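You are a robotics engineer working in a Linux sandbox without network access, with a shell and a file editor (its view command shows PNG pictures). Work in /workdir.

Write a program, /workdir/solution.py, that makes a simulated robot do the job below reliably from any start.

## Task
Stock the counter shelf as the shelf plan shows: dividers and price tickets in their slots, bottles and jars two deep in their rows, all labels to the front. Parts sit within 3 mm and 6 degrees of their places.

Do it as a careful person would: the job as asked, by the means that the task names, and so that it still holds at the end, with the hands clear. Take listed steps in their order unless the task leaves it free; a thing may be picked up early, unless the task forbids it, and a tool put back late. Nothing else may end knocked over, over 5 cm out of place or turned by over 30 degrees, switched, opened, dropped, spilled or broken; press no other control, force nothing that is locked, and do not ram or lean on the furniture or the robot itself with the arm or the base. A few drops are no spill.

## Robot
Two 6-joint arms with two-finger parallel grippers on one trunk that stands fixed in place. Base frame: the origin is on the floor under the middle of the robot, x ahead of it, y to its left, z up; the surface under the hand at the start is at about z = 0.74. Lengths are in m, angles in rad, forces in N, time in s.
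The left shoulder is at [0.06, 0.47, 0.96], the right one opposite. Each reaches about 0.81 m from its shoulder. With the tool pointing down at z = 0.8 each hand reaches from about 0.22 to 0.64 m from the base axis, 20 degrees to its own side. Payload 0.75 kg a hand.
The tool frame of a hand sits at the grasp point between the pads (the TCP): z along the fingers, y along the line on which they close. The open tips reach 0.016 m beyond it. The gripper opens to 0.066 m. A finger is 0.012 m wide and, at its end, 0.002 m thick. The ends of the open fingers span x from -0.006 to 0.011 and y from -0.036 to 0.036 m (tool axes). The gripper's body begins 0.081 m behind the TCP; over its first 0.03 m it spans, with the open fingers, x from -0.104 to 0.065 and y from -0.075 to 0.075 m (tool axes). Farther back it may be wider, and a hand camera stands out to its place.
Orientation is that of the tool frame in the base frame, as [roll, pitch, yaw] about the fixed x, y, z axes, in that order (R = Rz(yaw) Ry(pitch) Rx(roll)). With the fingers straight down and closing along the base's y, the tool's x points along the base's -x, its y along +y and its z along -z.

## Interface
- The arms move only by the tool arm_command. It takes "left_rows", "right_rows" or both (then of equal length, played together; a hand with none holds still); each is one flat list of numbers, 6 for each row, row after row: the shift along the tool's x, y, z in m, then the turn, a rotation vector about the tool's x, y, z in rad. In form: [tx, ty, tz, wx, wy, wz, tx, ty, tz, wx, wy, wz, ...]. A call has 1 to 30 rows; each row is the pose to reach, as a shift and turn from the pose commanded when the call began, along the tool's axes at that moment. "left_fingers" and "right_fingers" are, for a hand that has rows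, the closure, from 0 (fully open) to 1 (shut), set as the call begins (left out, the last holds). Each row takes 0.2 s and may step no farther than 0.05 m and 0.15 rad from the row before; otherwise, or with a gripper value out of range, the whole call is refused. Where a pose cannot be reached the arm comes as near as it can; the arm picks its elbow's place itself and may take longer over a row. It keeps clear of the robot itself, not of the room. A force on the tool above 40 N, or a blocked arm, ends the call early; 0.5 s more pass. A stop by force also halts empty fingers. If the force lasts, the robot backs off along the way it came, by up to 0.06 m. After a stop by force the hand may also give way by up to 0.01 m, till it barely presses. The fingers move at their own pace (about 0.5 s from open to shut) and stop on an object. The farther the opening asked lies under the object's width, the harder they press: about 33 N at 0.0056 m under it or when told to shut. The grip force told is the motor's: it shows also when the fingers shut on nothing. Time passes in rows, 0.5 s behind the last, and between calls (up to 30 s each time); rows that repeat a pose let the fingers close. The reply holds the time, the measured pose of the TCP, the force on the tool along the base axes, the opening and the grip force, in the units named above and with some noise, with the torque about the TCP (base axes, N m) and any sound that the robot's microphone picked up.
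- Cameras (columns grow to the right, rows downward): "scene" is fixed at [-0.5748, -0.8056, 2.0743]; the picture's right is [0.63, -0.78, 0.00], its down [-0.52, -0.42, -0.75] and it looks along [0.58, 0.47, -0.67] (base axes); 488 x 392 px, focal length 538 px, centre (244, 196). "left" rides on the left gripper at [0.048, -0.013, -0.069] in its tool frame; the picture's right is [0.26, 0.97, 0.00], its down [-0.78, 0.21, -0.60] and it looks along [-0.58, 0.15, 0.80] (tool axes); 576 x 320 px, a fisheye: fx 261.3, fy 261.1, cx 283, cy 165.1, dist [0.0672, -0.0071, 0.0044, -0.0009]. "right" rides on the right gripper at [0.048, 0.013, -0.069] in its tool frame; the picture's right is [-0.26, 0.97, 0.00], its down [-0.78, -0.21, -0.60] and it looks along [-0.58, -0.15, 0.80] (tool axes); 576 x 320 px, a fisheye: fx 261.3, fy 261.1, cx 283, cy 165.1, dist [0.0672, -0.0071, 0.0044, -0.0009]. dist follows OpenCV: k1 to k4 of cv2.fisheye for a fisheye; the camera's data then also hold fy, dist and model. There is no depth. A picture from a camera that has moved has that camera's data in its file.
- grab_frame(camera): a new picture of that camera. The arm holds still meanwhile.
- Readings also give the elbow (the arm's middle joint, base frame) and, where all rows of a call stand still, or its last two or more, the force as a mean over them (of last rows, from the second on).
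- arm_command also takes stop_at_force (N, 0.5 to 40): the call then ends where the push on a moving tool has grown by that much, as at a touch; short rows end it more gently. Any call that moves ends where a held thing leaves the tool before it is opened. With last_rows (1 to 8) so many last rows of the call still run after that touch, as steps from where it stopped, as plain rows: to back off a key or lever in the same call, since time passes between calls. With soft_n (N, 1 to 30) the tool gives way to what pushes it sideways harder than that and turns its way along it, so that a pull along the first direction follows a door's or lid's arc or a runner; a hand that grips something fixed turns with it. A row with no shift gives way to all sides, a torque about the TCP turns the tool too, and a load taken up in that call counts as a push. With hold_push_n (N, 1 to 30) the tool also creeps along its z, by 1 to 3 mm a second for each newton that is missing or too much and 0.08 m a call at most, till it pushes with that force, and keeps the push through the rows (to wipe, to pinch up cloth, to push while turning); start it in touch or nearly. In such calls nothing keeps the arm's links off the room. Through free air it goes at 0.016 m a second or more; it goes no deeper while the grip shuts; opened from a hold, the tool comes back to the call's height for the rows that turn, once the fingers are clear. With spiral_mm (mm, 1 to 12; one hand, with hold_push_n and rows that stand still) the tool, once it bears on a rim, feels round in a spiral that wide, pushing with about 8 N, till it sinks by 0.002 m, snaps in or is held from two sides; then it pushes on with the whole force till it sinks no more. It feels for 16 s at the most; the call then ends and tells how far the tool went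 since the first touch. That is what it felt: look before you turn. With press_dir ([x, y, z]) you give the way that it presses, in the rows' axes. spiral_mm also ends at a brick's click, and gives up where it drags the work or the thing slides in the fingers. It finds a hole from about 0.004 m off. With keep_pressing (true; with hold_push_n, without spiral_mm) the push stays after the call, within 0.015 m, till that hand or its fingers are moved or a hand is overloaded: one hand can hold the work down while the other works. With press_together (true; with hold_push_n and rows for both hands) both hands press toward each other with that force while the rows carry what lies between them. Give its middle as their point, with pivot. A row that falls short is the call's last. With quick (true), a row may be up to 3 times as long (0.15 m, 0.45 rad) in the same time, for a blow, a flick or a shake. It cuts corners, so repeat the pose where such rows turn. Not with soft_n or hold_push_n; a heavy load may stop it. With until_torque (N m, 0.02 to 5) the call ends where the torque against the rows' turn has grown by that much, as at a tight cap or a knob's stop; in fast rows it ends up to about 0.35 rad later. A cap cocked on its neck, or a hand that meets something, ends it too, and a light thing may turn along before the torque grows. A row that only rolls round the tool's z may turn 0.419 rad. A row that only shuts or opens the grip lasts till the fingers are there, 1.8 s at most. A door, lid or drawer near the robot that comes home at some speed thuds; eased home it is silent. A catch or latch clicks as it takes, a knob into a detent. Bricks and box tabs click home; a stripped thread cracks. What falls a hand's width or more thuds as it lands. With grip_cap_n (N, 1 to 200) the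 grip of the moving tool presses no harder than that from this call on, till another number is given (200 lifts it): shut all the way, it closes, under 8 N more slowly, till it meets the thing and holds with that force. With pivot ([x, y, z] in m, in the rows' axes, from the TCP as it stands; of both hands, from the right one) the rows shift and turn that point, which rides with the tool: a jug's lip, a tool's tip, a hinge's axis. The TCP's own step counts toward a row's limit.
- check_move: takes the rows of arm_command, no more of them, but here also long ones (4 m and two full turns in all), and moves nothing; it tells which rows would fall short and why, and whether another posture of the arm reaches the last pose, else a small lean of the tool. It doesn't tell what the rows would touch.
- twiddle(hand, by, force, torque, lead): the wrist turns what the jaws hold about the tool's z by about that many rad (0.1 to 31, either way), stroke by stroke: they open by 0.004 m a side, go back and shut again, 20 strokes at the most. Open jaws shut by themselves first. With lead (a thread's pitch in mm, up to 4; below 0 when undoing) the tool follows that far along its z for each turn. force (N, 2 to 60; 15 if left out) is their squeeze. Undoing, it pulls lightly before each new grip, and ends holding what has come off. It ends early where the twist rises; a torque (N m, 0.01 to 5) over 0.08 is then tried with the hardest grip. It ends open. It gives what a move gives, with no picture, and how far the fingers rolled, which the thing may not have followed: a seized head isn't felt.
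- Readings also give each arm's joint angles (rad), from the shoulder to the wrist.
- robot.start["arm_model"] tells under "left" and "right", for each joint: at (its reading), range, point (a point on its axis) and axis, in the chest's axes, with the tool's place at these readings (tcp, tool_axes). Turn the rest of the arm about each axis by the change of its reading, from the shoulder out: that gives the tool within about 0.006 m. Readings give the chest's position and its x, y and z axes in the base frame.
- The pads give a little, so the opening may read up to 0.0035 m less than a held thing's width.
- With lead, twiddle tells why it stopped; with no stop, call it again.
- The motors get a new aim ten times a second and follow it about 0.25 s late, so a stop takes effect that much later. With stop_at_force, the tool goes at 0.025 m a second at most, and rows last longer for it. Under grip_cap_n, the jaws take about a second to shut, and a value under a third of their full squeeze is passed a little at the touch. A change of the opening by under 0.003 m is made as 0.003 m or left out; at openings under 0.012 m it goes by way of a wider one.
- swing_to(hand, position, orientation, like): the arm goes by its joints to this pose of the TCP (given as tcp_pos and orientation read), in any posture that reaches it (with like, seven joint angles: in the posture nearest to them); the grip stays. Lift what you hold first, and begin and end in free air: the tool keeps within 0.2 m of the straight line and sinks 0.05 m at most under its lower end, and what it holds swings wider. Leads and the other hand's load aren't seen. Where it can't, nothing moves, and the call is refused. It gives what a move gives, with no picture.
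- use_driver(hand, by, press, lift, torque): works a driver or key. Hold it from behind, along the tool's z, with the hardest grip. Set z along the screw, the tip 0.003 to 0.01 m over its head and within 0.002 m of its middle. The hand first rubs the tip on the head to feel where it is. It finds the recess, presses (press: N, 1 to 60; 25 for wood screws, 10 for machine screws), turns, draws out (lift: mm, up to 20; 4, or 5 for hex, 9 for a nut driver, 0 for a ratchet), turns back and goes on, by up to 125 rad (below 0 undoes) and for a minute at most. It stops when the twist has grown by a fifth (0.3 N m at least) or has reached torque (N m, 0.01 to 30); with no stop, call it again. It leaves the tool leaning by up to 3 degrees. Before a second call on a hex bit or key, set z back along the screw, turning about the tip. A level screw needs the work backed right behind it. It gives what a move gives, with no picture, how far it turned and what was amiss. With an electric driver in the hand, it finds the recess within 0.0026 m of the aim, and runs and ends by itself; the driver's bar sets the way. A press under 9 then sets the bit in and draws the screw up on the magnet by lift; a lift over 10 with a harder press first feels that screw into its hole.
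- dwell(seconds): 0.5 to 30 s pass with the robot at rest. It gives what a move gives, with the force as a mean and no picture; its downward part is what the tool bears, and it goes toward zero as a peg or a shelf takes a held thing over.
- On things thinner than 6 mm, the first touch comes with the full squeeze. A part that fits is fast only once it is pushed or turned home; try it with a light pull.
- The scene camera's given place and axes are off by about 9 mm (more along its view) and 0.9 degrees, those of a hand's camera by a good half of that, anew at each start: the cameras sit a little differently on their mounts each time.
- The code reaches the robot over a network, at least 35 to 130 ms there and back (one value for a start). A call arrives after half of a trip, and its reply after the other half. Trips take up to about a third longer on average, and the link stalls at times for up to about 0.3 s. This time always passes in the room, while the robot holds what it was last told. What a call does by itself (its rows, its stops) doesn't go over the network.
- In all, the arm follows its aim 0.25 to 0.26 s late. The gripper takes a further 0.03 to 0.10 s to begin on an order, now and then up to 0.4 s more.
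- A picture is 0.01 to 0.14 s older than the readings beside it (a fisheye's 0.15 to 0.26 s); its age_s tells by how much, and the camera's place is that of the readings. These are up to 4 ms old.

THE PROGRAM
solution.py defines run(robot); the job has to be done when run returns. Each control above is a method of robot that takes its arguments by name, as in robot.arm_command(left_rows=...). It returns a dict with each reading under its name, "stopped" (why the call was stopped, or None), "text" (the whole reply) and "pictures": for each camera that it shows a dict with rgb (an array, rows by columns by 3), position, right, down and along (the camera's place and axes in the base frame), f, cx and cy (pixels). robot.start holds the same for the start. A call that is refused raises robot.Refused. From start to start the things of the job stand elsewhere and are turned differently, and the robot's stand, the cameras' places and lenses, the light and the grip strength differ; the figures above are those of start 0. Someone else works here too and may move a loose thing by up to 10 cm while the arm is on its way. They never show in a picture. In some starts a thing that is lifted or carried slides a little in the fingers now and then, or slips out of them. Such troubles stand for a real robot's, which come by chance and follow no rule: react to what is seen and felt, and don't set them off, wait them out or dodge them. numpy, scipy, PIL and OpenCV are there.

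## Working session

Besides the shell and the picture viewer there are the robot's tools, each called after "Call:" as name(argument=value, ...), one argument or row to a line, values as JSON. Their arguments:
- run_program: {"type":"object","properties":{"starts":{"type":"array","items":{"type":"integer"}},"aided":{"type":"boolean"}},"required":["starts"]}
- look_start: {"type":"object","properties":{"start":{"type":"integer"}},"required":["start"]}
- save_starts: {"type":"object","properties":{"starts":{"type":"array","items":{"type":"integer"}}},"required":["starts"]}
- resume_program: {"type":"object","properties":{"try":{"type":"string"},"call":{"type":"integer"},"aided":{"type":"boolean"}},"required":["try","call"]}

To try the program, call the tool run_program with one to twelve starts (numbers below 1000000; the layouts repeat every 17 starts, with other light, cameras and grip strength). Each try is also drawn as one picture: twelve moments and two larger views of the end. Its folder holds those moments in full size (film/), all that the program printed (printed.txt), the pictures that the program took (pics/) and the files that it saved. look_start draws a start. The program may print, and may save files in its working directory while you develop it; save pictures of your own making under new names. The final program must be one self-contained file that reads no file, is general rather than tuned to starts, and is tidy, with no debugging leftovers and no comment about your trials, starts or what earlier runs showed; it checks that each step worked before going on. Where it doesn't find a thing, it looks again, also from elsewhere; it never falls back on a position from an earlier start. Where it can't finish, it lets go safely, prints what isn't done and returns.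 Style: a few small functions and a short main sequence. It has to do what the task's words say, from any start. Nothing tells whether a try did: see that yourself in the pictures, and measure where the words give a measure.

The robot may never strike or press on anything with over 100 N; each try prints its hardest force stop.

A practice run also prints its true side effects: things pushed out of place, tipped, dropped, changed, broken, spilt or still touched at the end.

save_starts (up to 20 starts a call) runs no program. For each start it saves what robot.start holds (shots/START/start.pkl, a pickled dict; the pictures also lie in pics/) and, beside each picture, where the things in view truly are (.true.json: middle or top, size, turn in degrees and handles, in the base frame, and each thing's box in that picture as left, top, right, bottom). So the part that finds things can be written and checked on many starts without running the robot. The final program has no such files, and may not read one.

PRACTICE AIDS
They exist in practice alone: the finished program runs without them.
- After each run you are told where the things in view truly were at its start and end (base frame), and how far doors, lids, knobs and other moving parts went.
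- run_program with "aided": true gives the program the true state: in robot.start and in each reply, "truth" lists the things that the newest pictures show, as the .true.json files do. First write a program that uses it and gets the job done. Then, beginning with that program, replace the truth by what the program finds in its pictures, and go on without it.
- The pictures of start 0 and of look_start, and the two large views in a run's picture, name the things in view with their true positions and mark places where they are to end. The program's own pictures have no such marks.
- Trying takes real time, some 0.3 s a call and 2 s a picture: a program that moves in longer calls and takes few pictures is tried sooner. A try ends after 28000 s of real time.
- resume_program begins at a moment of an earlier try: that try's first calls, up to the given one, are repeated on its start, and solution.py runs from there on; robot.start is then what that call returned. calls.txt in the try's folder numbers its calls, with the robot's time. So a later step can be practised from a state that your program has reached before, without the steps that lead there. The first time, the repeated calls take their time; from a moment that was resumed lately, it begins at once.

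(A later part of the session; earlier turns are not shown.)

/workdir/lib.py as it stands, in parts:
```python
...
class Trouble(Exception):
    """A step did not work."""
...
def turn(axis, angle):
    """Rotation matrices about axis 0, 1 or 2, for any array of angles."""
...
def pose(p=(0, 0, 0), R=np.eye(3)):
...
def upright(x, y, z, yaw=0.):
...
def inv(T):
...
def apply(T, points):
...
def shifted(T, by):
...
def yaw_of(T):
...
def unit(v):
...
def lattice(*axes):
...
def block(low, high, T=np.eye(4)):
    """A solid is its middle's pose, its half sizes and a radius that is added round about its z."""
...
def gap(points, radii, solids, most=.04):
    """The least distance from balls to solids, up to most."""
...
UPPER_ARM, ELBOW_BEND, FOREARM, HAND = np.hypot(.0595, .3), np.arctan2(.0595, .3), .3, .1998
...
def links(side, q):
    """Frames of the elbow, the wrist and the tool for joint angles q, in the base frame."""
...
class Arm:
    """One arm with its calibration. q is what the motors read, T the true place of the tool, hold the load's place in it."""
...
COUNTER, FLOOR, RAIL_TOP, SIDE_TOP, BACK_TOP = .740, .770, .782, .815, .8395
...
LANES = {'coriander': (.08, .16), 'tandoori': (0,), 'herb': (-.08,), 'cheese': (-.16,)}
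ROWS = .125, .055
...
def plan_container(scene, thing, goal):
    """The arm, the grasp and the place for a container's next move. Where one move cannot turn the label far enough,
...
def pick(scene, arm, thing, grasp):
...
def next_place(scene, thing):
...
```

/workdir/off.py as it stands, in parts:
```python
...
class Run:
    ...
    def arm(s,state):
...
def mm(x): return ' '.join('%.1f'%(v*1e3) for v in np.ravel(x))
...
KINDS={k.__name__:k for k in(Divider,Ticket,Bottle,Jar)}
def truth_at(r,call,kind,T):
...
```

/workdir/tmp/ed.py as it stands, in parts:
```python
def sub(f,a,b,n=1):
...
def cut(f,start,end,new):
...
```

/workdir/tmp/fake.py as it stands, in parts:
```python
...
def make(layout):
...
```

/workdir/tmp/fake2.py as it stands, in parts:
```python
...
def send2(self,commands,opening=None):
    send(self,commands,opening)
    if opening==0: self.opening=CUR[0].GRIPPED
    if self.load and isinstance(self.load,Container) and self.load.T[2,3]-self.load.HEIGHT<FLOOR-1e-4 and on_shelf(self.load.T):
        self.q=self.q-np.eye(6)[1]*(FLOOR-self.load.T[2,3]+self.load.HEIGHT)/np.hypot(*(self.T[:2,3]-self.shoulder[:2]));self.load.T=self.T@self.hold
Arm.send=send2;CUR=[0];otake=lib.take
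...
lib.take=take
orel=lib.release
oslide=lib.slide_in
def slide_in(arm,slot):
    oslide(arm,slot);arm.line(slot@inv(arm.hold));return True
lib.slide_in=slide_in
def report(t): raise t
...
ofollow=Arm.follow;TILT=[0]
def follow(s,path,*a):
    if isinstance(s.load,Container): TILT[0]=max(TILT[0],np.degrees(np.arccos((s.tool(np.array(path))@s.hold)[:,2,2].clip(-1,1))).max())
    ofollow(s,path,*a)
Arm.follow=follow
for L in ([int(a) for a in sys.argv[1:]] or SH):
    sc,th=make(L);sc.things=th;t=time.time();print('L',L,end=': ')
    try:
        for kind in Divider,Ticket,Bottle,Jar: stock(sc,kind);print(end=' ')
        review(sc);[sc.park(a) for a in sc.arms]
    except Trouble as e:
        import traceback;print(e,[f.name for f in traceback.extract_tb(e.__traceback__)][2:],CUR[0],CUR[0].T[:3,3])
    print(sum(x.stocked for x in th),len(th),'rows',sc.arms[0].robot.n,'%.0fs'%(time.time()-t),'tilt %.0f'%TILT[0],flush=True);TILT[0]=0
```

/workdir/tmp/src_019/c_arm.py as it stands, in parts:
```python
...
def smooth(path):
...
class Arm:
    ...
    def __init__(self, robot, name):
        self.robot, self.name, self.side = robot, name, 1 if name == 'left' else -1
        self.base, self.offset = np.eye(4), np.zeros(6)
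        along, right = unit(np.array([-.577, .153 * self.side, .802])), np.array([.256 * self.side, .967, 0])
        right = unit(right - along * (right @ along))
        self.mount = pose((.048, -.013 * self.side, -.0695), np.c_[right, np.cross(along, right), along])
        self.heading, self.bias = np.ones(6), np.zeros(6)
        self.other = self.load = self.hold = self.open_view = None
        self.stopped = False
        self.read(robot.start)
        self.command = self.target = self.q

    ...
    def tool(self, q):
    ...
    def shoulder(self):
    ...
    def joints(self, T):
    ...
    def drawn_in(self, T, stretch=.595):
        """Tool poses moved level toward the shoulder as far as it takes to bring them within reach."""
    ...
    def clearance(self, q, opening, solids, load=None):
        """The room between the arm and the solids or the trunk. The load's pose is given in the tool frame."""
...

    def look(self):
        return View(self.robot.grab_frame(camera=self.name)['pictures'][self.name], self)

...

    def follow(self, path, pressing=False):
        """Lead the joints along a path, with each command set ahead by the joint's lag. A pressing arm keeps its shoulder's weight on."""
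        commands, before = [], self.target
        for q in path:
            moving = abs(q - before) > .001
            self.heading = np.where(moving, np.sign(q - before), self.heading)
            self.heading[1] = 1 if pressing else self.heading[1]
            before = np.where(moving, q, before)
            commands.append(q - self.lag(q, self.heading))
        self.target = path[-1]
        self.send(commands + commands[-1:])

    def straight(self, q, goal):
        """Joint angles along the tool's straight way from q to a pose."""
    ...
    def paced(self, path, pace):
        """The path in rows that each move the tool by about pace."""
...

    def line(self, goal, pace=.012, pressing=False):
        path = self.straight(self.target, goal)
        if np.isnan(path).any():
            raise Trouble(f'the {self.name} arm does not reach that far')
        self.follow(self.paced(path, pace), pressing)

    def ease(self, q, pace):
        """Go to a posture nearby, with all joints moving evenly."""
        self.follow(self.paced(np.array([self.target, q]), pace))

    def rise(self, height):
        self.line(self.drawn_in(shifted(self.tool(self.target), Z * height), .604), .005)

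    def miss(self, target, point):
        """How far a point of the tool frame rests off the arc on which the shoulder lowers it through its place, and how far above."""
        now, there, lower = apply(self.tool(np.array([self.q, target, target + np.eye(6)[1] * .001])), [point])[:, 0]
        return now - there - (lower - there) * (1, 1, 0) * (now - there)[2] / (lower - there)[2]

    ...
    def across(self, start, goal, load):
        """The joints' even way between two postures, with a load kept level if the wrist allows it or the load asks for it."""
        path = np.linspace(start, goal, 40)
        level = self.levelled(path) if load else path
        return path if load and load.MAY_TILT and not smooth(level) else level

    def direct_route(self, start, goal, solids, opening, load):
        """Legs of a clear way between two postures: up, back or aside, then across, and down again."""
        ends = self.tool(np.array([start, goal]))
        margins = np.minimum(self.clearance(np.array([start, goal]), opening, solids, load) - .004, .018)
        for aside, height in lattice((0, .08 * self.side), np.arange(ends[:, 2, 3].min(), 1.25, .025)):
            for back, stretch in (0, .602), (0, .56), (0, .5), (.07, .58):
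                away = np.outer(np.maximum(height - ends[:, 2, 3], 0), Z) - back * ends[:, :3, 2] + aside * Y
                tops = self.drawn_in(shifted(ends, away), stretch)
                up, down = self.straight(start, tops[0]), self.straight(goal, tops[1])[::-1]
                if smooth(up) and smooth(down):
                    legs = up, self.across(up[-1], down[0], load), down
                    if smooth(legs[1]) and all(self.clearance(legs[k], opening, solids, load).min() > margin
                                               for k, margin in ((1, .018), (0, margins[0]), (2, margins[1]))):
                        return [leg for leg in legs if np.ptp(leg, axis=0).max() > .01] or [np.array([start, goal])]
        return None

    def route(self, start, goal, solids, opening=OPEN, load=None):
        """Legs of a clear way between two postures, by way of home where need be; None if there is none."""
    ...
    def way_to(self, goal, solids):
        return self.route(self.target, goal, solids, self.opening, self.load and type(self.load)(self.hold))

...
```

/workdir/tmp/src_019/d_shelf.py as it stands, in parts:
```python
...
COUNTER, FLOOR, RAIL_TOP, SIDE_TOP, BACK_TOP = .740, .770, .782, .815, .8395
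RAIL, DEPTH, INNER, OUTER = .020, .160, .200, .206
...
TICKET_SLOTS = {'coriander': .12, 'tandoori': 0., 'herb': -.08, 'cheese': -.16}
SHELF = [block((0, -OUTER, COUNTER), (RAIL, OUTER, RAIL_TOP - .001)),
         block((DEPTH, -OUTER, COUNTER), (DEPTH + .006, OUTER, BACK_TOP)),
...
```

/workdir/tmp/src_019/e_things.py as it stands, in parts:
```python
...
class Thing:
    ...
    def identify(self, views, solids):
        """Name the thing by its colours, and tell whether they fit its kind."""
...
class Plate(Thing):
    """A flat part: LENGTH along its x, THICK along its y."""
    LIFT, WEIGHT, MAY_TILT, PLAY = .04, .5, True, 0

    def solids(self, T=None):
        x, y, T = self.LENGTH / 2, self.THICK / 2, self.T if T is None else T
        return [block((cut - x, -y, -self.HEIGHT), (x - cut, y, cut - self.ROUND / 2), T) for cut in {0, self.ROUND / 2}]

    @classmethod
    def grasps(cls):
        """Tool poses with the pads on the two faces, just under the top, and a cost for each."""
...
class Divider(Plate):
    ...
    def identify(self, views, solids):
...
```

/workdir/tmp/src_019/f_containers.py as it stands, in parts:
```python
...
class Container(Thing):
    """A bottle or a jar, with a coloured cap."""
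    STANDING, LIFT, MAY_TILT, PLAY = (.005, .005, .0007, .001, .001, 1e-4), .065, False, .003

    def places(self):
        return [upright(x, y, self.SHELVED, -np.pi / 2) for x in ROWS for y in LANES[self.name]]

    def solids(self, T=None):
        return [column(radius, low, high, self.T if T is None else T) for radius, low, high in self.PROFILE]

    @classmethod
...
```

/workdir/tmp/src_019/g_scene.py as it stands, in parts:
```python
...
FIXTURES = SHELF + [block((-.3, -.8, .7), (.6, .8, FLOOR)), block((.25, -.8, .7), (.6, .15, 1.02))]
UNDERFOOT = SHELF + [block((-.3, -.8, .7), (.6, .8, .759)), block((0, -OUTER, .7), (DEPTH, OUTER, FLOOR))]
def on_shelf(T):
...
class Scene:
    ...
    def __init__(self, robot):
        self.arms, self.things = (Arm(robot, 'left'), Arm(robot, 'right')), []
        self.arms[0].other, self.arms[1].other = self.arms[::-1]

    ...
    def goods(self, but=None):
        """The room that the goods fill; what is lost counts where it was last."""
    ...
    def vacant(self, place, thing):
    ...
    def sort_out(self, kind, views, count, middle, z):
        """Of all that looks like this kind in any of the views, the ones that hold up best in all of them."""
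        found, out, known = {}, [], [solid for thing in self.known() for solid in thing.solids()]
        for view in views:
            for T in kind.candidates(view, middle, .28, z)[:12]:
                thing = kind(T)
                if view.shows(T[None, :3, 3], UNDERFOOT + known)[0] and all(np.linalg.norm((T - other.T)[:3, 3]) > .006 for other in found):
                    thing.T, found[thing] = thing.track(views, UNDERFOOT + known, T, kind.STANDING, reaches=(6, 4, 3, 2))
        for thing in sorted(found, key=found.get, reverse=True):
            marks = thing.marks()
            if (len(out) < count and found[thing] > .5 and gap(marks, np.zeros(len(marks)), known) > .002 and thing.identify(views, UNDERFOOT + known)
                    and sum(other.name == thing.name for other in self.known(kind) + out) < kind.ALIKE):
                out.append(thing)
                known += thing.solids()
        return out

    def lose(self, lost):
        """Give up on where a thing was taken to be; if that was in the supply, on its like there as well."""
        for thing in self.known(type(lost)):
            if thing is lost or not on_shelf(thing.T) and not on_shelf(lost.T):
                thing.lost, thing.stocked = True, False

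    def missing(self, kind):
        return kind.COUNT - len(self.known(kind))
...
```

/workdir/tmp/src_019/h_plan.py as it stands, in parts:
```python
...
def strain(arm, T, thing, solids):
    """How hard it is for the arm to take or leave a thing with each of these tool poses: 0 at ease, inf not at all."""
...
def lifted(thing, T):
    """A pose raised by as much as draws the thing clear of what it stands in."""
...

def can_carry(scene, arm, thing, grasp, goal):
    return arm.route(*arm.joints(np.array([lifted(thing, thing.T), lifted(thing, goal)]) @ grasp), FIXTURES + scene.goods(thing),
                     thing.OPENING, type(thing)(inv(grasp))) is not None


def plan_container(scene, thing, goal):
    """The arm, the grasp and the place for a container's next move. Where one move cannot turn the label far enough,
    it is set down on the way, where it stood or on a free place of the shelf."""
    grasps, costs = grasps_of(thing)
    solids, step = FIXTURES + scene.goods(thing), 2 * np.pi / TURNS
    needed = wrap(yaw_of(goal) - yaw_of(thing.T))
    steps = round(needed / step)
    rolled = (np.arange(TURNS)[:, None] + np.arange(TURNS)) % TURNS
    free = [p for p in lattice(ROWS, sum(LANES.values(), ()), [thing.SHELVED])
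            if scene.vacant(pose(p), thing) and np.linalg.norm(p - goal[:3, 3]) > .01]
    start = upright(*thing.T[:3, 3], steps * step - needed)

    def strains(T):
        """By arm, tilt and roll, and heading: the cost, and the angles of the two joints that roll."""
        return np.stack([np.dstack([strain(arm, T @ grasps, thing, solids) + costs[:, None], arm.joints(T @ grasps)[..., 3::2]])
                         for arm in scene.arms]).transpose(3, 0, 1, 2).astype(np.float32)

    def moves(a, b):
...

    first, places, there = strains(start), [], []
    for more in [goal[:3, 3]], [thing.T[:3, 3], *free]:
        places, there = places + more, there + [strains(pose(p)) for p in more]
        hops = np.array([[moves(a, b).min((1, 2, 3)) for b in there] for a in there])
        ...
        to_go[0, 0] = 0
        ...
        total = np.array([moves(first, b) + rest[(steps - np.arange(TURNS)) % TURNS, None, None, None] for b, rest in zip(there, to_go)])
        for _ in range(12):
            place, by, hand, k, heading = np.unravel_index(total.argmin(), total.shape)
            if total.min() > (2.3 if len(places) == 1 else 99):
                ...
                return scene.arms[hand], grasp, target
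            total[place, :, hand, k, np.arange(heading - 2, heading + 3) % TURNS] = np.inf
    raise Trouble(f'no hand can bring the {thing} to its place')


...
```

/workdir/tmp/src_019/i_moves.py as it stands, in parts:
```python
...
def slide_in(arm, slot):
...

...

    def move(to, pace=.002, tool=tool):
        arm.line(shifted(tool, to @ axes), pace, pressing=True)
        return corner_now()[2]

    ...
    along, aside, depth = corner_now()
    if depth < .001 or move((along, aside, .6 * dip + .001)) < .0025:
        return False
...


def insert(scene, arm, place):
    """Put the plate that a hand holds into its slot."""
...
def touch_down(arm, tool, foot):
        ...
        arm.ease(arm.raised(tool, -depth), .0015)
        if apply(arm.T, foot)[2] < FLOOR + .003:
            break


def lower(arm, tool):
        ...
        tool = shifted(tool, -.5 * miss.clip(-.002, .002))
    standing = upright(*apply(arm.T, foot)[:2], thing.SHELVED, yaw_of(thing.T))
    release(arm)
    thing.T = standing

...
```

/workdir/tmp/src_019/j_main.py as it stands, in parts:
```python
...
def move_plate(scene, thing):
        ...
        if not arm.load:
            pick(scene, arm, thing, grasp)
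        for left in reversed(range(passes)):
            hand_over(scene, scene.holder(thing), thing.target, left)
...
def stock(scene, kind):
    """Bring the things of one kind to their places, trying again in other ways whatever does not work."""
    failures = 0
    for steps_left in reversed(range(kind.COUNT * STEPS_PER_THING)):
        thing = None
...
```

```bash
cd /workdir && export OMP_NUM_THREADS=1 OPENBLAS_NUM_THREADS=1; cat tmp/b5.py; cat dev/stall.py; python3 tmp/b5.py 2>&1 | tail -40
```

```text
"loaded calls in which the shoulder is to rise: greatest moment along the rise, and outcome"
import sys,re;sys.path.insert(0,'/workdir');sys.path.insert(0,'/workdir/tmp')
from off import *
from b1 import commands
def S(s,q,W):
    r=[np.hypot(*(l[:2,3]-shoulder(s)[:2])) for l in links(s,q)];return 10.8*r[0]+13.7*r[1]+(5.9+W)*r[2]
out=[]
for d in sorted(glob.glob('/workdir/runs/01[789]*')):
    r=Run(d);C=commands(r);st=int(d.split('start')[1])
    for i,(h,s,T,q0,q) in C.items():
        rep=r.log[i][2];m=re.search(r'row (\d+)',rep['stopped'] or '');k=int(m.group(1)) if m else len(T)-1
        if rep['stopped'] and 'blocked' not in rep['stopped'] or 'out of reach' in rep['text']: continue
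        Q=inverse_kinematics(s,T[:k+1]);op=rep[h+'_opening'];f=rep[h+'_finger_force']
        W=0 if f<8 else 3.2 if .025<op<.031 else 2.3 if op>.045 else .5
        if np.isnan(Q).any() or q0[1]-Q[:,1].min()<.085 or Q[-1,1]>Q[:,1].min()+1e-3: continue
        s0,s1=S(s,q0,W),S(s,q,W)
        if max(s0,s1)>15.5:
            tr=[t for t in rep.get('truth') or [] if np.linalg.norm(np.array(t['centre'])[:2]-links(s,q)[2][:2,3])<.03]
            out.append((W,st,i,h[0],'S %.1f>%.1f'%(s0,s1),'moved %.3f lag %.3f'%(q0[1]-q[1],q[1]-Q[-1,1]),'elbow %+.2f'%(q[2]-q0[2]),'rows',k,'B' if rep['stopped'] else '',tr and tr[0]['centre'][2],'first' if r.log[i-1][1].get(h+'_fingers')==1 else ''))
n=0
for o in sorted(out,key=lambda o:(-o[0],o[1],o[2])):
    if not (o[9] and o[0]==3.2 and (o[1]==55 and 403<o[2]<420 or o[1]==58 and o[2]>520 or o[1]==61 and o[2]>511)) and n<75: print(*o);n+=1

def posture(arm, q2, q6, pitch=1.92):
    ze = .96 + UPPER_ARM * np.cos(q2 + ELBOW_BEND)
    fore = max(np.arccos(np.clip((1.135 - ze) / .3, -1, 1)), q2 + .3)
    return np.array([.85, q2, fore - q2, 0, pitch - fore, q6])


def raw(arm, qs, tag):
    q0 = arm.q.copy(); t0 = LOG[-1][2].get('time'); stop = False
    try:
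        arm.send(qs)
    except Trouble:
        stop = True
    note('test', what=tag, q0=q0, q=arm.q.copy(), cmd=qs[-1], dt=LOG[-1][2]['time'] - t0, stop=stop, load=bool(arm.load), F=LOG[-1][2]['left_force'], M=LOG[-1][2]['left_ft_torque'])
    if stop:
        arm.swing(arm.q)


def tests(arm, q2s, q6):
    e = np.eye(6)[1]
    for q2 in q2s:
        q = posture(arm, q2, q6)
        raw(arm, list(np.linspace(arm.command, q, 8)[1:]), 'go')
        for k in range(2):
            c = q.copy(); c[1] = arm.q[1] - .115
            raw(arm, [c, c], 'step')
        raw(arm, list(np.linspace(arm.command, q, 4)[1:]), 'go')
        raw(arm, [q - e * (.06 + .04 * k) for k in range(6)], 'ramp')


@recorded
def run(robot):
    scene = Scene(robot)
    scene.prepare()
    scene.survey(Bottle)
    arm = scene.arms[0]
    arm.go(posture(arm, .5, 0), scene.obstacles(arm))
    tests(arm, (.7, .9, 1.0, 1.1), 0)
    arm.target = arm.q
    scene.park(arm)
    thing = min(scene.known(Bottle), key=lambda t: np.linalg.norm(t.T[:2, 3] - arm.shoulder[:2]))
    grasps, costs = grasps_of(thing)
    grasps = grasps.reshape(-1, 4, 4)
    T = thing.T @ grasps
    q = arm.joints(T)
    cost = np.nan_to_num(abs(q[:, 3]) + abs(q[:, 5]) + 3 * abs(np.arccos(-T[:, 2, 2]) - 1.15), nan=99) + .2 * strain(arm, T, thing, FIXTURES + scene.goods(thing))
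    pick(scene, arm, thing, grasps[cost.argmin()])
    arm.rise(.03)
    legs = arm.way_to(posture(arm, .5, arm.q[5]), scene.obstacles(arm))
    for leg in legs or [np.array([arm.q, posture(arm, .5, arm.q[5])])]:
        arm.follow(arm.paced(leg, .006))
    tests(arm, (.5, .6, .7, .78, .86, .94, 1.02, 1.1), arm.q[5])
3.2 59 463 l S 16.1>16.1 moved 0.030 lag 0.081 elbow -0.17 rows 16  0.934 first
3.2 59 476 l S 16.1>16.1 moved 0.007 lag 0.081 elbow -0.03 rows 5  0.879 
3.2 59 572 l S 15.7>15.6 moved 0.026 lag 0.077 elbow -0.17 rows 16  0.908 first
3.2 61 448 l S 16.5>16.4 moved 0.061 lag 0.073 elbow -0.11 rows 17  0.906 first
3.2 61 480 l S 16.4>16.4 moved 0.033 lag 0.074 elbow -0.15 rows 16  0.906 first
3.2 61 508 l S 18.3>18.2 moved 0.016 lag 0.137 elbow -0.01 rows 18 B 0.843 first
3.2 61 509 l S 18.2>18.2 moved 0.000 lag 0.115 elbow -0.02 rows 10 B 0.843 
3.2 61 510 l S 18.2>17.9 moved 0.086 lag 0.229 elbow +0.13 rows 5 B 0.845 
3.2 61 511 l S 17.9>17.9 moved -0.006 lag 0.123 elbow -0.04 rows 14 B 0.851 
3.2 62 821 l S 16.3>16.2 moved 0.030 lag 0.070 elbow -0.16 rows 16  0.932 first
3.2 62 846 l S 15.6>15.5 moved 0.038 lag 0.068 elbow -0.15 rows 16  0.905 first
3.2 62 936 l S 16.8>16.7 moved 0.041 lag 0.069 elbow -0.14 rows 16  0.905 first
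3.2 62 937 l S 16.7>16.1 moved 0.055 lag 0.357 elbow +0.24 rows 5 B 0.848 
3.2 62 940 l S 16.0>15.7 moved 0.007 lag 0.298 elbow +0.22 rows 4 B 0.856 
3.2 62 1006 l S 17.5>17.5 moved 0.009 lag 0.093 elbow -0.14 rows 16  0.885 first
3.2 62 1007 l S 17.5>17.3 moved 0.019 lag 0.287 elbow +0.14 rows 4 B 0.848 
3.2 62 1010 l S 17.4>17.4 moved -0.005 lag 0.263 elbow +0.21 rows 4 B 0.858 
3.2 62 1013 l S 17.2>17.4 moved -0.015 lag 0.273 elbow +0.22 rows 4 B 0.857 
3.2 62 1014 l S 17.4>17.4 moved 0.001 lag 0.120 elbow -0.02 rows 9 B 0.863 
3.2 62 1015 l S 17.4>17.2 moved 0.048 lag 0.239 elbow +0.14 rows 5 B 0.847 
3.2 62 1016 l S 17.2>17.0 moved 0.029 lag 0.081 elbow +0.01 rows 11 B 0.86 
3.2 62 1017 l S 17.0>15.9 moved 0.184 lag 0.288 elbow +0.34 rows 7 B [] 
3.2 62 1020 l S 15.9>15.6 moved 0.017 lag 0.308 elbow +0.26 rows 5 B [] 
3.2 63 938 l S 16.1>16.1 moved 0.024 lag 0.084 elbow -0.18 rows 16  0.908 first
3.2 63 1001 l S 16.2>16.1 moved 0.046 lag 0.079 elbow -0.14 rows 16  0.908 first
3.2 63 1002 l S 16.1>12.9 moved 0.385 lag 0.058 elbow +0.48 rows 30  0.955 
3.2 65 491 l S 16.1>16.0 moved 0.032 lag 0.063 elbow -0.17 rows 16  0.911 first
2.3 37 930 r S 16.3>16.1 moved 0.060 lag 0.034 elbow -0.12 rows 16  0.884 first
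2.3 37 931 r S 16.1>14.3 moved 0.371 lag 0.055 elbow +0.52 rows 30  0.905 
2.3 37 964 r S 16.1>16.0 moved 0.049 lag 0.047 elbow -0.15 rows 16  0.888 first
2.3 42 753 r S 16.4>16.3 moved 0.073 lag 0.044 elbow -0.10 rows 16  0.885 first
2.3 42 782 r S 16.3>16.2 moved 0.077 lag 0.041 elbow -0.09 rows 16  0.883 first
2.3 53 539 r S 15.6>15.5 moved 0.063 lag 0.063 elbow -0.10 rows 16  0.881 first
2.3 53 540 r S 15.5>12.1 moved 0.537 lag 0.051 elbow +0.75 rows 30  0.788 
2.3 56 522 r S 17.2>17.1 moved 0.013 lag 0.076 elbow +0.03 rows 2  0.877 
2.3 58 676 r S 15.6>15.5 moved 0.082 lag 0.076 elbow -0.08 rows 16  0.88 first
2.3 58 703 r S 15.5>15.3 moved 0.098 lag 0.067 elbow -0.05 rows 16  0.88 first
2.3 59 680 r S 16.5>16.3 moved 0.075 lag 0.060 elbow -0.09 rows 16  0.881 first
2.3 61 728 r S 17.5>17.4 moved 0.030 lag 0.064 elbow +0.02 rows 4  0.824 
2.3 62 1090 r S 17.6>17.5 moved 0.019 lag 0.088 elbow +0.08 rows 8  0.867 
```

```bash
cd /workdir && export OMP_NUM_THREADS=1 OPENBLAS_NUM_THREADS=1; cat > tmp/e1.py <<'EOF'
import sys;sys.path.insert(0,'tmp')
from ed import *
# 1
sub('src/i_moves.py','''    def move(to, pace=.002, tool=tool):
        arm.line(shifted(tool, to @ axes), pace, pressing=True)''','''    def move(to, pace=.002, tool=tool, pressing=False):
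        arm.line(shifted(tool, to @ axes), pace, pressing)''')
sub('src/i_moves.py','move((along, aside, .6 * dip + .001)) < .0025','move((along, aside, .6 * dip + .001), pressing=True) < .0025')
# 2
sub('src/g_scene.py','gap(marks, np.zeros(len(marks)), known) > .002 and thing.identify(views, UNDERFOOT + known)\n                    and sum(','gap(marks, np.zeros(len(marks)), known + WALLS) > .002\n                    and thing.identify(views, UNDERFOOT + known) and sum(')
cut('src/d_shelf.py','SHELF = [block','REDDER,','''WALLS = [block((DEPTH, -OUTER, COUNTER), (DEPTH + .006, OUTER, BACK_TOP)),
         *(block((RAIL, INNER * side, COUNTER), (DEPTH, OUTER * side, SIDE_TOP)) for side in (1, -1))]
SHELF = WALLS + [block((0, -OUTER, COUNTER), (RAIL, OUTER, RAIL_TOP - .001))]
''')
# 3
sub('src/c_arm.py',"        self.stopped = False\n        self.read","        self.stopped, self.strength = False, 15.\n        self.read")
sub('src/c_arm.py','''    def look(self):''','''    def overload(self, q, load):
        """By how much the torque on the shoulder passes what it can lift, in N m; it can still hold and lower more."""
        reaches = [np.linalg.norm(T[..., :2, 3] - shoulder(self.side)[:2], axis=-1) for T in links(self.side, q)]
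        return 10.8 * reaches[0] + 13.7 * reaches[1] + (5.9 + load.WEIGHT) * reaches[2] - self.strength

    def spared(self, path, load):
        """A path on which an overloaded shoulder never has to rise. The load goes the same way, but the hand swings round it,
        so that the elbow lifts."""
        if not load or not load.HEAVY:
            return path
        lean = np.maximum.accumulate(np.where(self.overload(path, load) > 0, path[:, 1], -np.inf))
        spare, path = path[:, 1] < lean, path.copy()
        if spare.any():
            T, lean = self.tool(path[spare]), lean[spare] + self.offset[1] + ELBOW_BEND
            axis, wrist = (T @ load.T)[:, :3, 3] - self.shoulder, T[:, :3, 3] - HAND * T[:, :3, 2] - self.shoulder
            out = UPPER_ARM * np.sin(lean) + np.sqrt((FOREARM ** 2 - (wrist[:, 2] - UPPER_ARM * np.cos(lean)) ** 2).clip(0))
            far, lever = axis[:, :2] @ (1, 1j), (axis - wrist)[:, :2] @ (1, 1j)
            angle = np.arccos(((abs(far) ** 2 + abs(lever) ** 2 - out ** 2) / (2 * abs(far * lever))).clip(-1, 1))
            now, pivot = np.angle(lever / far), pose(axis + self.shoulder)
            path[spare] = self.joints(pivot @ pose((0, 0, 0), turn(2, np.copysign(angle, now[0]) - now)) @ inv(pivot) @ T)
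        return path

    def look(self):''')
cut('src/c_arm.py','    def line(self','    def ease','''    def trace(self, path, pace, pressing=False):
        if np.isnan(path).any():
            raise Trouble(f'the {self.name} arm does not reach that far')
        self.follow(self.paced(path, pace), pressing)

    def line(self, goal, pace=.012, pressing=False):
        self.trace(self.straight(self.target, goal), pace, pressing)

''')
cut('src/c_arm.py','    def rise(self','    def miss','''    def upward(self, q, height, load):
        return self.spared(self.straight(q, self.drawn_in(shifted(self.tool(q), Z * height), .604)), load)

    def rise(self, height):
        self.trace(self.upward(self.target, height, self.in_hand()), .005)

''')
sub('src/c_arm.py','''    def follow(self''','''    def in_hand(self):
        """The load, with its pose given in the tool frame."""
        return self.load and type(self.load)(self.hold)

    def follow(self''')
sub('src/c_arm.py','self.load and type(self.load)(self.hold))','self.in_hand())')
cut('src/c_arm.py','                if smooth(up) and smooth(down):','        return None\n\n    def route','''                if smooth(up) and smooth(down):
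                    path = np.vstack([up, self.across(up[-1], down[0], load), down])
                    path = self.spared(path, load) if smooth(path) else path
                    legs = np.split(path, [len(up), -len(down)])
                    if smooth(np.vstack([path, goal])) and abs(path[-1] - goal).max() < .02 and all(
                            self.clearance(legs[k], opening, solids, load).min() > margin for k, margin in ((1, .018), (0, margins[0]), (2, margins[1]))):
                        return [leg for leg in legs if np.ptp(leg, axis=0).max() > .01] or [np.array([start, goal])]
''')
sub('src/c_arm.py','if smooth(np.vstack([path, goal])) and abs','if smooth(path) and abs')
sub('src/e_things.py','LIFT, WEIGHT, MAY_TILT, PLAY = .04, .5, True, 0','LIFT, WEIGHT, HEAVY, PLAY = .04, .5, False, 0')
sub('src/f_containers.py','STANDING, LIFT, MAY_TILT, PLAY = (.005, .005, .0007, .001, .001, 1e-4), .065, False, .003','STANDING, LIFT, HEAVY, PLAY = (.005, .005, .0007, .001, .001, 1e-4), .065, True, .003')
sub('src/c_arm.py','''with a load kept level if the wrist allows it or the load asks for it."""''','''with a load kept level; a light one only if the wrist allows it."""''')
sub('src/c_arm.py','load and load.MAY_TILT and not','load and not load.HEAVY and not')
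cut('src/h_plan.py','def can_carry','def plan_container','''def can_carry(scene, arm, thing, grasp, goal):
    load, solids = type(thing)(inv(grasp)), FIXTURES + scene.goods(thing)
    lift = arm.upward(arm.joints(thing.T @ grasp), thing.LIFT, load)
    return (smooth(lift) and arm.clearance(lift, thing.OPENING, solids).min() > .002
            and arm.route(lift[-1], arm.joints(lifted(thing, goal) @ grasp), solids, thing.OPENING, load) is not None)


def container_ratings(scene, arm, thing, T, costs):
    """For a container taken or left with each of these tool poses: the cost, the angles of the two joints that roll, the lean
    that an overloaded shoulder has to keep after taking it, and the lean with which it can be left."""
    q = arm.joints(np.array([T, lifted(thing, T)]))
    over, leans = arm.overload(q, thing), q[..., 1]
    cost = costs + strain(arm, T, thing, FIXTURES + scene.goods(thing)) + .4 * np.nan_to_num(over.max(0) + .5).clip(0)
    kept = np.where(over > 0, leans + .02, -np.inf).max(0)
    left = np.where((over[1] > 0) & (leans[0] < leans[1] - .003), np.nan, leans.min(0))
    return np.array([cost, q[0, ..., 3], q[0, ..., 5], kept, left], np.float32)


''')
cut('src/h_plan.py','    def strains(T)','    first, places','''    def ratings(T):
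        return np.stack([container_ratings(scene, arm, thing, T @ grasps, costs[:, None]) for arm in scene.arms], 1)

    def moves(a, b):
        """Costs by turn, arm, tilt and roll, and heading. No joint can roll the long way round with the load upright."""
        b = np.moveaxis(b[..., rolled], 3, 1)
        fit = (abs(a[1] - b[1]) < np.pi) & (abs(a[2] - b[2]) < np.pi) & (b[4] > a[3]) & ((a[3] == -np.inf) | (a[1] * b[1] > 0))
        return np.where(fit, 1 + a[0] + b[0], np.inf)

''')
sub('src/h_plan.py','strains(start)','ratings(start)');sub('src/h_plan.py','strains(pose(p))','ratings(pose(p))')
EOF
python3 tmp/e1.py && python3 build.py && cat > tmp/e2.py <<'EOF'
import sys;sys.path.insert(0,'tmp')
from ed import *
cut('tmp/fake2.py','def follow(s,path,*a):','Arm.follow=follow','''def follow(s,path,*a):
    if isinstance(s.load,Container):
        TILT[0]=max(TILT[0],np.degrees(np.arccos((s.tool(np.array(path))@s.hold)[:,2,2].clip(-1,1))).max())
        P=np.vstack([s.target,path]);o=s.overload(P,s.load);keep=-9;worst=0
        for q,x in zip(P[:,1],o):
            worst=max(worst,keep-q);keep=max(keep,q) if x>.1 else -9
        why=sys._getframe(1);names=[]
        while why: names.append(why.f_code.co_name);why=why.f_back
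        if worst>.012 and 'settle' not in names: print('[STALL %.3f over %.1f %s]'%(worst,o.max(),names[1:3]),end='')
        if names[1]=='rise' and o.max()>0: print('(%.1f)'%o.max(),end='')
        if names[1]=='touch_down' and names[0]=='ease' and o.max()>0: print('<%.1f>'%o.max(),end='')
    ofollow(s,path,*a)
''')
sub('tmp/fake2.py','for kind in Divider,Ticket,Bottle,Jar: stock','''if os.environ.get('C'):
            for x in th:
                if isinstance(x,Plate): x.T=next_place(sc,x);x.stocked=True
        for kind in Divider,Ticket,Bottle,Jar: stock''')
EOF
python3 tmp/e2.py; cd tmp; (C=1 python3 fake2.py 0 1 2 3 4 5 6 7 > f1.txt 2>&1 &) ; C=1 timeout 560 python3 fake2.py 10 11 12 13 14 15 16 8 9 > f2.txt 2>&1; sleep 5; cat f1.txt f2.txt
```

```text
L 0:   l5u<0.1>l4ul8ol8ol3u r4u<0.5>r4ur4ur3ur4ur4u 18 18 rows 2065 24s tilt 1
L 1:   l4ul4ul4ul4o r4o<1.4>r6ur4ur4ur4ur4u<0.1> 18 18 rows 1893 24s tilt 1
L 2:   l6u<2.0>l7o(1.8)<1.2>l8ol8o(0.9)<1.6>l9u(2.6)<2.7>r5u<0.3> r4ur3ur3ur4or4ur4u 18 18 rows 2410 29s tilt 1
L 3:   l4ul4ul4ul4u r5u<1.9>r6u<0.2>r4or4ur4ur5u<0.9> 18 18 rows 1742 21s tilt 1
L 4:   l4ul9o<2.1>l8o<0.6>l8o<0.8>l6ul6u r4ur4ur4ur4ur4ur4u 18 18 rows 1977 21s tilt 1
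L 5:   l4ul4ul4ul4u r5o<0.7>r5u<2.3>r4ur5or4u<1.4>r4u 18 18 rows 1891 21s tilt 1
L 6:   l4ul4ul4ul4u r4u<1.4>r5or4ur4ur4ur4u<0.0> 18 18 rows 1742 21s tilt 1
L 7:   l6u<1.5>l8ol8o(1.2)<1.0>l8ol8u(2.3)<1.5>l4u r5o<0.3>r4ur4ur3ur4ur3o 18 18 rows 2202 23s tilt 1
L 10:   l8o(1.3)<1.8>l7o(1.1)<0.9>l8ol7o(3.2)<3.3>[STALL 0.015 over 3.3 ['line', 'touch_down']]<3.3>no hand can bring the coriander bottle to its place ['report', 'stock', 'move_container', 'plan_container'] coriander bottle [0.2883 0.2792 0.966 ]
10 18 rows 796 12s tilt 0
L 11:   l6u<1.4>l8ol8u(1.6)<0.9>l5ul6o(2.1)<1.1>l4ul4u r7u<2.6>r5o<1.8>r7ur5u<0.8>r4ur5u<2.0> 18 18 rows 2399 25s tilt 0
L 12:   l6u<0.9>l6ol8ol8ol4u r5u<1.3>r6ur4ur4ur4ur4u<0.4> 18 18 rows 1946 25s tilt 1
L 13:   l5u<1.2>l5ol8ol8ol4u r4ur4ur4or3ur4ur4u 18 18 rows 1974 23s tilt 1
L 14:   l5ul4ul8ol8ol4u r4ur4u<0.7>r3ur4or4ur4u 18 18 rows 1994 22s tilt 1
L 15:   l4ul4ul4ul4u r5u<2.0>r6u<0.3>r4ur4ur4ur4u<1.2> 18 18 rows 1637 20s tilt 1
L 16:   l8o<0.3>l5ul5o r4ur4ur3ur4or5o 16 16 rows 1633 15s tilt 1
L 8:   l5u<1.1>l5ul5ol5u r5o<0.8>r6ur4ur3ur4ur4u<0.0> 18 18 rows 1779 20s tilt 1
L 9:   l4ul4ul4ul8o r5o<1.9>r6u<0.3>r5or4ur4or5u<1.0> 18 18 rows 1864 21s tilt 1
```

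```bash
cd /workdir && export OMP_NUM_THREADS=1 OPENBLAS_NUM_THREADS=1; cat > tmp/e1.py <<'EOF'
import sys;sys.path.insert(0,'tmp')
from ed import *
cut('src/c_arm.py','        for aside, height in lattice','                up, down =','''        out = (ends[:, :3, 3] - self.shoulder) * (1, 1, 0)
        inward = unit(out) * np.linalg.norm(out, axis=1).min() - out
        for aside, height in lattice((0, .08 * self.side), np.arange(ends[:, 2, 3].min(), 1.25, .025)):
            for back, stretch in (0, .602), (0, .56), (0, .5), (-.07 * ends[:, :3, 2], .58), (inward, .602):
                tops = self.drawn_in(shifted(ends, np.outer(np.maximum(height - ends[:, 2, 3], 0), Z) + back + aside * Y), stretch)
''')
sub('src/i_moves.py','if apply(arm.T, foot)[2] < FLOOR + .003:','if apply(arm.T, foot)[2] < apply(tool, foot)[2] + .002:')
sub('src/i_moves.py','thing.SHELVED, yaw_of(thing.T))\n    release','thing.target[2, 3], yaw_of(thing.T))\n    release')
EOF
python3 tmp/e1.py && python3 build.py && cat > tmp/p1.py <<'EOF'
from fake import *
L=int(sys.argv[1]);sc,th=make(L);sc.things=th
for x in th:
    if isinstance(x,Plate): x.T=next_place(sc,x);x.stocked=True
B=sorted([x for x in th if isinstance(x,Bottle)],key=lambda t:t.T[0,3])
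for b in B: print(b.T[:3,3],np.degrees(yaw_of(b.T)),np.hypot(*(b.T[:2,3]-sc.arms[0].shoulder[:2])))
for b in B[:2]: b.T=next_place(sc,b)
occ=lib.can_carry
def cc(scene,arm,thing,grasp,goal):
    t=time.time();ok=occ(scene,arm,thing,grasp,goal)
    load, solids = type(thing)(inv(grasp)), FIXTURES + scene.goods(thing)
    lift = arm.upward(arm.joints(thing.T @ grasp), thing.LIFT, load);g=arm.joints(lifted(thing, goal) @ grasp)
    print(ok,goal[:3,3],lift[0].round(2),lift[-1].round(2),g.round(2),smooth(lift),'%.3f'%arm.clearance(lift, thing.OPENING, solids).min(),'%.1fs'%(time.time()-t));return ok
lib.can_carry=cc
for b in B[2:]:
    try: a,g,T=plan_container(sc,b,next_place(sc,b));print(T[:3,3],np.degrees(yaw_of(T)))
    except Trouble as e: print(e)
    b.T=next_place(sc,b)
EOF
cd tmp; python3 p1.py 10
```

```text
[0.213 0.283 0.94 ] -103.0 0.704329468359801
[0.217 0.359 0.94 ] -58.00000000000001 0.6941239082469354
[0.289 0.279 0.94 ] -73.0 0.7792201229434466
[0.293 0.355 0.94 ] -143.0 0.770007792168365
False [ 0.125 -0.08   0.966] [ 0.31  1.08  0.78 -1.86  0.36 -1.2 ] [ 0.36  1.08  0.56 -1.35  0.53 -1.73] [ 0.8   1.12  0.39 -0.87  0.36 -2.25] True 0.031 0.3s
False [ 0.125 -0.08   0.966] [ 0.13  1.08  0.76  1.78  0.36 -1.86] [ 0.09  1.08  0.54  1.3   0.53 -1.36] [ 0.68  1.11  0.4   0.68  0.31 -0.69] True 0.008 0.3s
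False [ 0.125 -0.08   0.966] [0.16 1.06 0.83 2.09 0.28 1.  ] [0.1  1.06 0.61 1.38 0.49 1.69] [0.68 1.08 0.47 0.79 0.27 2.33] True 0.011 0.3s
False [ 0.125 -0.08   0.966] [ 0.28  1.05  0.82 -2.05  0.26  2.1 ] [ 0.34  1.05  0.6  -1.34  0.47  1.4 ] [ 0.77  1.09  0.43 -0.61  0.27  0.62] True 0.028 0.2s
False [0.125 0.    0.966] [ 0.31  1.08  0.78 -1.86  0.36 -1.2 ] [ 0.36  1.08  0.56 -1.35  0.53 -1.73] [ 0.86  1.11  0.42 -1.31  0.88 -1.77] True 0.031 0.3s
False [0.125 0.    0.966] [ 0.31  1.08  0.76 -1.8   0.35  1.88] [ 0.35  1.08  0.54 -1.31  0.52  1.36] [ 0.86  1.13  0.35 -1.27  0.9   1.31] True 0.031 0.3s
True [0.289 0.279 0.94 ] [ 0.28  1.05  0.72 -0.95  0.26 -2.12] [ 0.31  1.05  0.51 -0.76  0.51 -2.32] [ 0.33  1.08  0.44 -0.78  0.57 -2.3 ] True 0.028 0.0s
[0.289 0.279 0.94 ] -65.0
True [0.055 0.16  0.966] [0.09 1.   0.95 2.54 0.24 0.56] [-0.01  1.    0.73  1.49  0.5   1.57] [0.15 1.02 0.59 1.39 1.67 1.51] True 0.040 0.1s
[0.055 0.16  0.966] 124.99999999999999
```

```bash
cd /workdir && export OMP_NUM_THREADS=1 OPENBLAS_NUM_THREADS=1; cat > tmp/e1.py <<'EOF'
import sys;sys.path.insert(0,'tmp')
from ed import *
sub('src/g_scene.py',"self.arms, self.things = (Arm(robot, 'left'), Arm(robot, 'right')), []","self.arms, self.things, self.vacated = (Arm(robot, 'left'), Arm(robot, 'right')), [], []")
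sub('src/g_scene.py',"""                thing.lost, thing.stocked = True, False
""","""                thing.lost, thing.stocked = True, False
        self.vacated = []
""")
sub('src/h_plan.py',"""    free = [p for p in lattice(ROWS, sum(LANES.values(), ()), [thing.SHELVED])
            if scene.vacant(pose(p), thing) and np.linalg.norm(p - goal[:3, 3]) > .01]""","""    free = [p for p in (*lattice(ROWS, sum(LANES.values(), ()), [thing.SHELVED]), *scene.vacated) if scene.vacant(pose(p), thing)
            and np.linalg.norm(p - (goal[:3, 3], thing.T[:3, 3]), axis=1).min() > .01 and p[2] > thing.STORED - .01 > p[2] - .05]""")
sub('src/h_plan.py'," and p[2] > thing.STORED - .01 > p[2] - .05]","]")
sub('src/h_plan.py',"it is set down on the way, where it stood or on a free place of the shelf.","it is set down on the way: where it or another stood, or on a free place of the shelf.")
sub('src/j_main.py',"""        pick(scene, arm, thing, grasp)
    set_down""","""        if not on_shelf(thing.T) and all(np.linalg.norm(p - thing.T[:3, 3]) > .02 for p in scene.vacated):
            scene.vacated.append(thing.T[:3, 3])
        pick(scene, arm, thing, grasp)
    set_down""")
sub('src/j_main.py',"    failures = 0\n    for steps_left","    failures, scene.vacated = 0, []\n    for steps_left")
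sub('src/h_plan.py',"""            total[place, :, hand, k, np.arange""","""            total[place] += .1
            total[place, :, hand, k, np.arange""")
sub('src/h_plan.py',"for _ in range(12):\n            place, by","for _ in range(30):\n            place, by")
sub('tmp/fake2.py','''    if self.load and isinstance(self.load,Container) and self.load.T[2,3]-self.load.HEIGHT<FLOOR-1e-4 and on_shelf(self.load.T):
        self.q=self.q-np.eye(6)[1]*(FLOOR-self.load.T''','''    FLOOR=self.load and (lib.FLOOR if on_shelf(self.load.T) else .744)
    if self.load and isinstance(self.load,Container) and self.load.T[2,3]-self.load.HEIGHT<FLOOR-1e-4:
        self.q=self.q-np.eye(6)[1]*(FLOOR-self.load.T''')
sub('tmp/fake2.py','orel=lib.release','''orel=lib.release
def rel(arm,away=None):
    t=arm.load;orel(arm,away)
    if isinstance(t,Container) and os.environ.get('V'): print('>%d,%d,%d '%(*np.round(t.T[:2,3]*100),np.degrees(yaw_of(t.T))),end='')
lib.release=rel''')
EOF
python3 tmp/e1.py && python3 build.py; cd tmp;  (V=1 C=1 python3 fake2.py 2 7 > f1.txt 2>&1 &) ; V=1 C=1 timeout 560 python3 fake2.py 10 11 > f2.txt 2>&1; sleep 5; cat f1.txt f2.txt
```

```text
L 2:   l6u<2.0>>13,8,-90 l7o(1.8)<1.2>>6,16,-129 l8o>13,16,-90 l8o(0.9)<1.6>>6,8,-90 l7o(2.7)<2.1>>19,26,-85 l7o>6,16,-90  r4u>12,-8,-89 r3u>12,0,-89 r3u>12,-16,-89 r4o>5,-8,-89 r4u>5,0,-89 r4u>5,-16,-89  18 18 rows 2429 24s tilt 1
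L 7:   l6u<1.5>>13,8,-90 l8o>13,16,-90 l8o(1.2)<1.0>>6,16,-95 l8o>6,8,-90 l8u(2.3)<1.5>>6,16,-129 l4u>6,16,-90  r5o<0.3>>12,0,-89 r4u>12,-8,-89 r4u>5,-8,-89 r3u>12,-16,-89 r4u>5,-16,-89 r3o>5,0,-89  18 18 rows 2202 24s tilt 1
L 10:   l8o(1.3)<1.8>>13,8,-90 l7o(1.1)<0.9>>6,16,-129 l8o>13,16,-90 l7o(3.2)<2.6>>22,36,-109 l8o(1.1)<1.3>>6,8,-90 l8o(2.9)<1.7>>6,16,124 l4u>6,16,-169 l5u>6,16,-90  r7u<2.4>>12,0,-89 r5o<1.6>>12,-8,-89 r7u>5,-8,-89 r5u<0.6>>12,-16,-89 r4u>5,-16,-89 r5u<1.8>>5,0,-89  18 18 rows 2754 25s tilt 0
L 11:   l6u<1.4>>13,8,-90 l8o>13,16,-90 l8u(1.6)<0.9>>6,16,-44 l5u>6,8,-90 l7o(2.0)<1.7>>18,37,-119 l5u(0.3)<0.2>>6,16,-90  r7u<2.6>>12,0,-89 r5o<1.8>>12,-8,-89 r7u>5,-8,-89 r5o<0.7>>12,-16,-89 r4u>5,-16,-89 r5u<2.0>>5,0,-89  18 18 rows 2372 21s tilt 0
```

```bash
cd /workdir && export OMP_NUM_THREADS=1 OPENBLAS_NUM_THREADS=1; cat > tmp/c1.py <<'EOF'
"container set-downs: overload, settles, result"
import sys;sys.path.insert(0,'/workdir')
from off import *
rows=[]
for d in sorted(glob.glob('/workdir/runs/'+sys.argv[1])):
    r=Run(d);cur=[];ov=None
    for n in r.notes:
        if n['tag']=='move': cur=[];ov=None
        if n['tag']=='settle' and n['load'] in('Jar','Bottle'):
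            a=r.arm(n['arm']);ov=a.overload(a.target,KINDS[n['load']]);cur.append('%d%s'%(n['calls'],'+' if n['ok'] else '-(%s)'%mm(n['miss'][:2])))
        if n['tag']=='moved' and ov is not None:
            tr=truth_at(r,n['call'],n['kind'],n['T'])
            rows.append((ov,d.split('start')[1],n['call'],n['kind'][0],' '.join(cur),n['stocked'],mm(n['off'][:2])+' %.0f'%np.degrees(n['off'][5]) if abs(n['off'][:2]).max()<.01 else 'far',tr and mm(tr[0][:2])+' %.0f'%tr[1]))
rows.sort(key=lambda x:-x[0])
for x in rows[:int(sys.argv[2])]: print('%.1f'%x[0],*x[1:])
print(len(rows))
EOF
python3 tmp/c1.py '01[89]*' 45
```

```text
2.5 62 1107 J 4+ 1+ 2+ False -2.4 1.6 -1 -0.4 0.4 -0
2.4 61 735 J 3+ 2+ True -0.5 1.4 2 0.4 0.5 -1
2.4 38 484 B 3+ False 2.0 -0.9 -0 -1.8 -0.0 -1
2.1 56 534 J 6+ True -0.1 0.5 0 -0.5 -0.9 3
2.1 62 1431 J 5+ True -0.8 -0.6 1 -72.6 -1.2 2
2.0 61 870 J 6+ True 0.2 -0.8 -0 -71.8 -0.2 -3
1.9 37 775 J 3+ True 0.1 -0.4 1 -0.4 -0.1 -2
1.8 62 1168 J 3+ 3+ True 0.4 -0.5 -0 0.4 -0.4 1
1.8 44 437 B 6-(-3.5 -1.9) False 6.9 -2.5 -0 -6.3 -6.0 40
1.7 61 763 J 5+ True -1.1 1.1 0 1.1 0.1 1
1.6 62 1310 J 4+ False -1.9 -0.4 -3 -0.4 -0.1 0
1.6 63 414 J 4+ True -0.5 1.1 0 -0.9 0.5 0
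1.6 38 721 B 3+ False 3.5 -3.2 2 -1.1 0.6 0
1.6 58 470 B 2+ True -0.6 -0.9 -3 -0.9 0.5 -1
1.5 59 669 J 6-(0.9 -0.3) 2+ 6-(-0.4 -1.5) False -1.6 1.6 1 0.6 0.6 2
1.4 59 695 J 4+ True -0.5 0.5 -0 -0.6 0.5 2
1.4 42 802 J 5+ True 0.5 -1.1 2 -0.1 -0.5 -0
1.4 52 502 J 6-(1.0 1.4) 2+ True -0.3 0.4 1 0.4 0.3 1
1.4 42 744 J 4+ False -1.0 1.8 1 0.8 0.0 -0
1.4 62 813 B 3+ 2+ 3+ False 0.7 -1.5 -4 0.5 0.2 -1
1.4 42 773 J 4+ False 0.1 -2.5 2 -0.5 -1.1 0
1.4 56 617 J 3+ True 0.1 0.1 0 -70.9 -1.2 3
1.3 62 835 B 3+ True 1.5 0.3 -0 0.3 0.5 -1
1.2 38 690 B 2+ True 0.9 0.7 2 -1.3 0.0 1
1.2 61 469 B 3+ 4+ True 0.4 -0.2 -0 -1.2 -0.4 -1
1.2 56 505 J 4+ True 1.3 0.7 -2 -0.3 -1.3 -2
1.2 38 547 B 2+ False 2.0 -0.8 -2 -0.8 -1.1 -3
1.2 65 644 J 6-(0.7 0.3) True -0.8 -0.5 0 -0.5 -0.2 -1
1.2 38 576 B 6-(1.9 2.5) False -1.7 1.2 1 -0.8 -0.3 -1
1.2 38 517 B 4+ True -1.1 -0.6 -1 0.4 0.1 0
1.2 38 604 B 4+ False 0.1 2.5 -1 -0.6 -1.1 -2
1.2 62 1476 J 3+ True -0.5 0.9 -0 0.9 -0.6 1
1.2 38 664 B 6-(-0.4 -1.2) False -3.7 0.1 1 -1.9 -0.3 -1
1.2 63 808 B 5+ 3+ True 1.6 0.6 -2 -0.4 0.4 -2
1.2 37 1084 J 4+ True 1.0 -1.2 1 -71.2 -1.0 -2
1.1 47 354 B 3+ True -0.6 -0.9 -0 -0.9 0.5 -1
1.1 59 452 B 3+ False -1.4 2.6 1 -1.3 0.3 -1
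1.1 38 634 B 5+ False 3.1 -1.1 -1 -0.2 -1.1 -0
1.0 42 358 B 2+ True -1.5 -0.7 -0 -0.6 -0.5 -1
1.0 61 814 J 3+ True 0.4 -1.5 1 -0.5 -0.5 -0
1.0 37 806 J 4+ True -0.2 1.5 1 0.4 -0.8 -1
1.0 59 485 B 5+ 4+ True -0.1 0.3 1 -0.8 0.1 -0
1.0 63 591 J 4+ 1+ True -0.4 -1.3 0 -73.3 0.4 0
0.9 58 503 B 4+ True 1.9 0.7 -2 0.7 0.1 -1
0.9 58 974 B 2+ 6+ 1+ True -1.3 0.0 -0 0.0 0.3 -0
190
```

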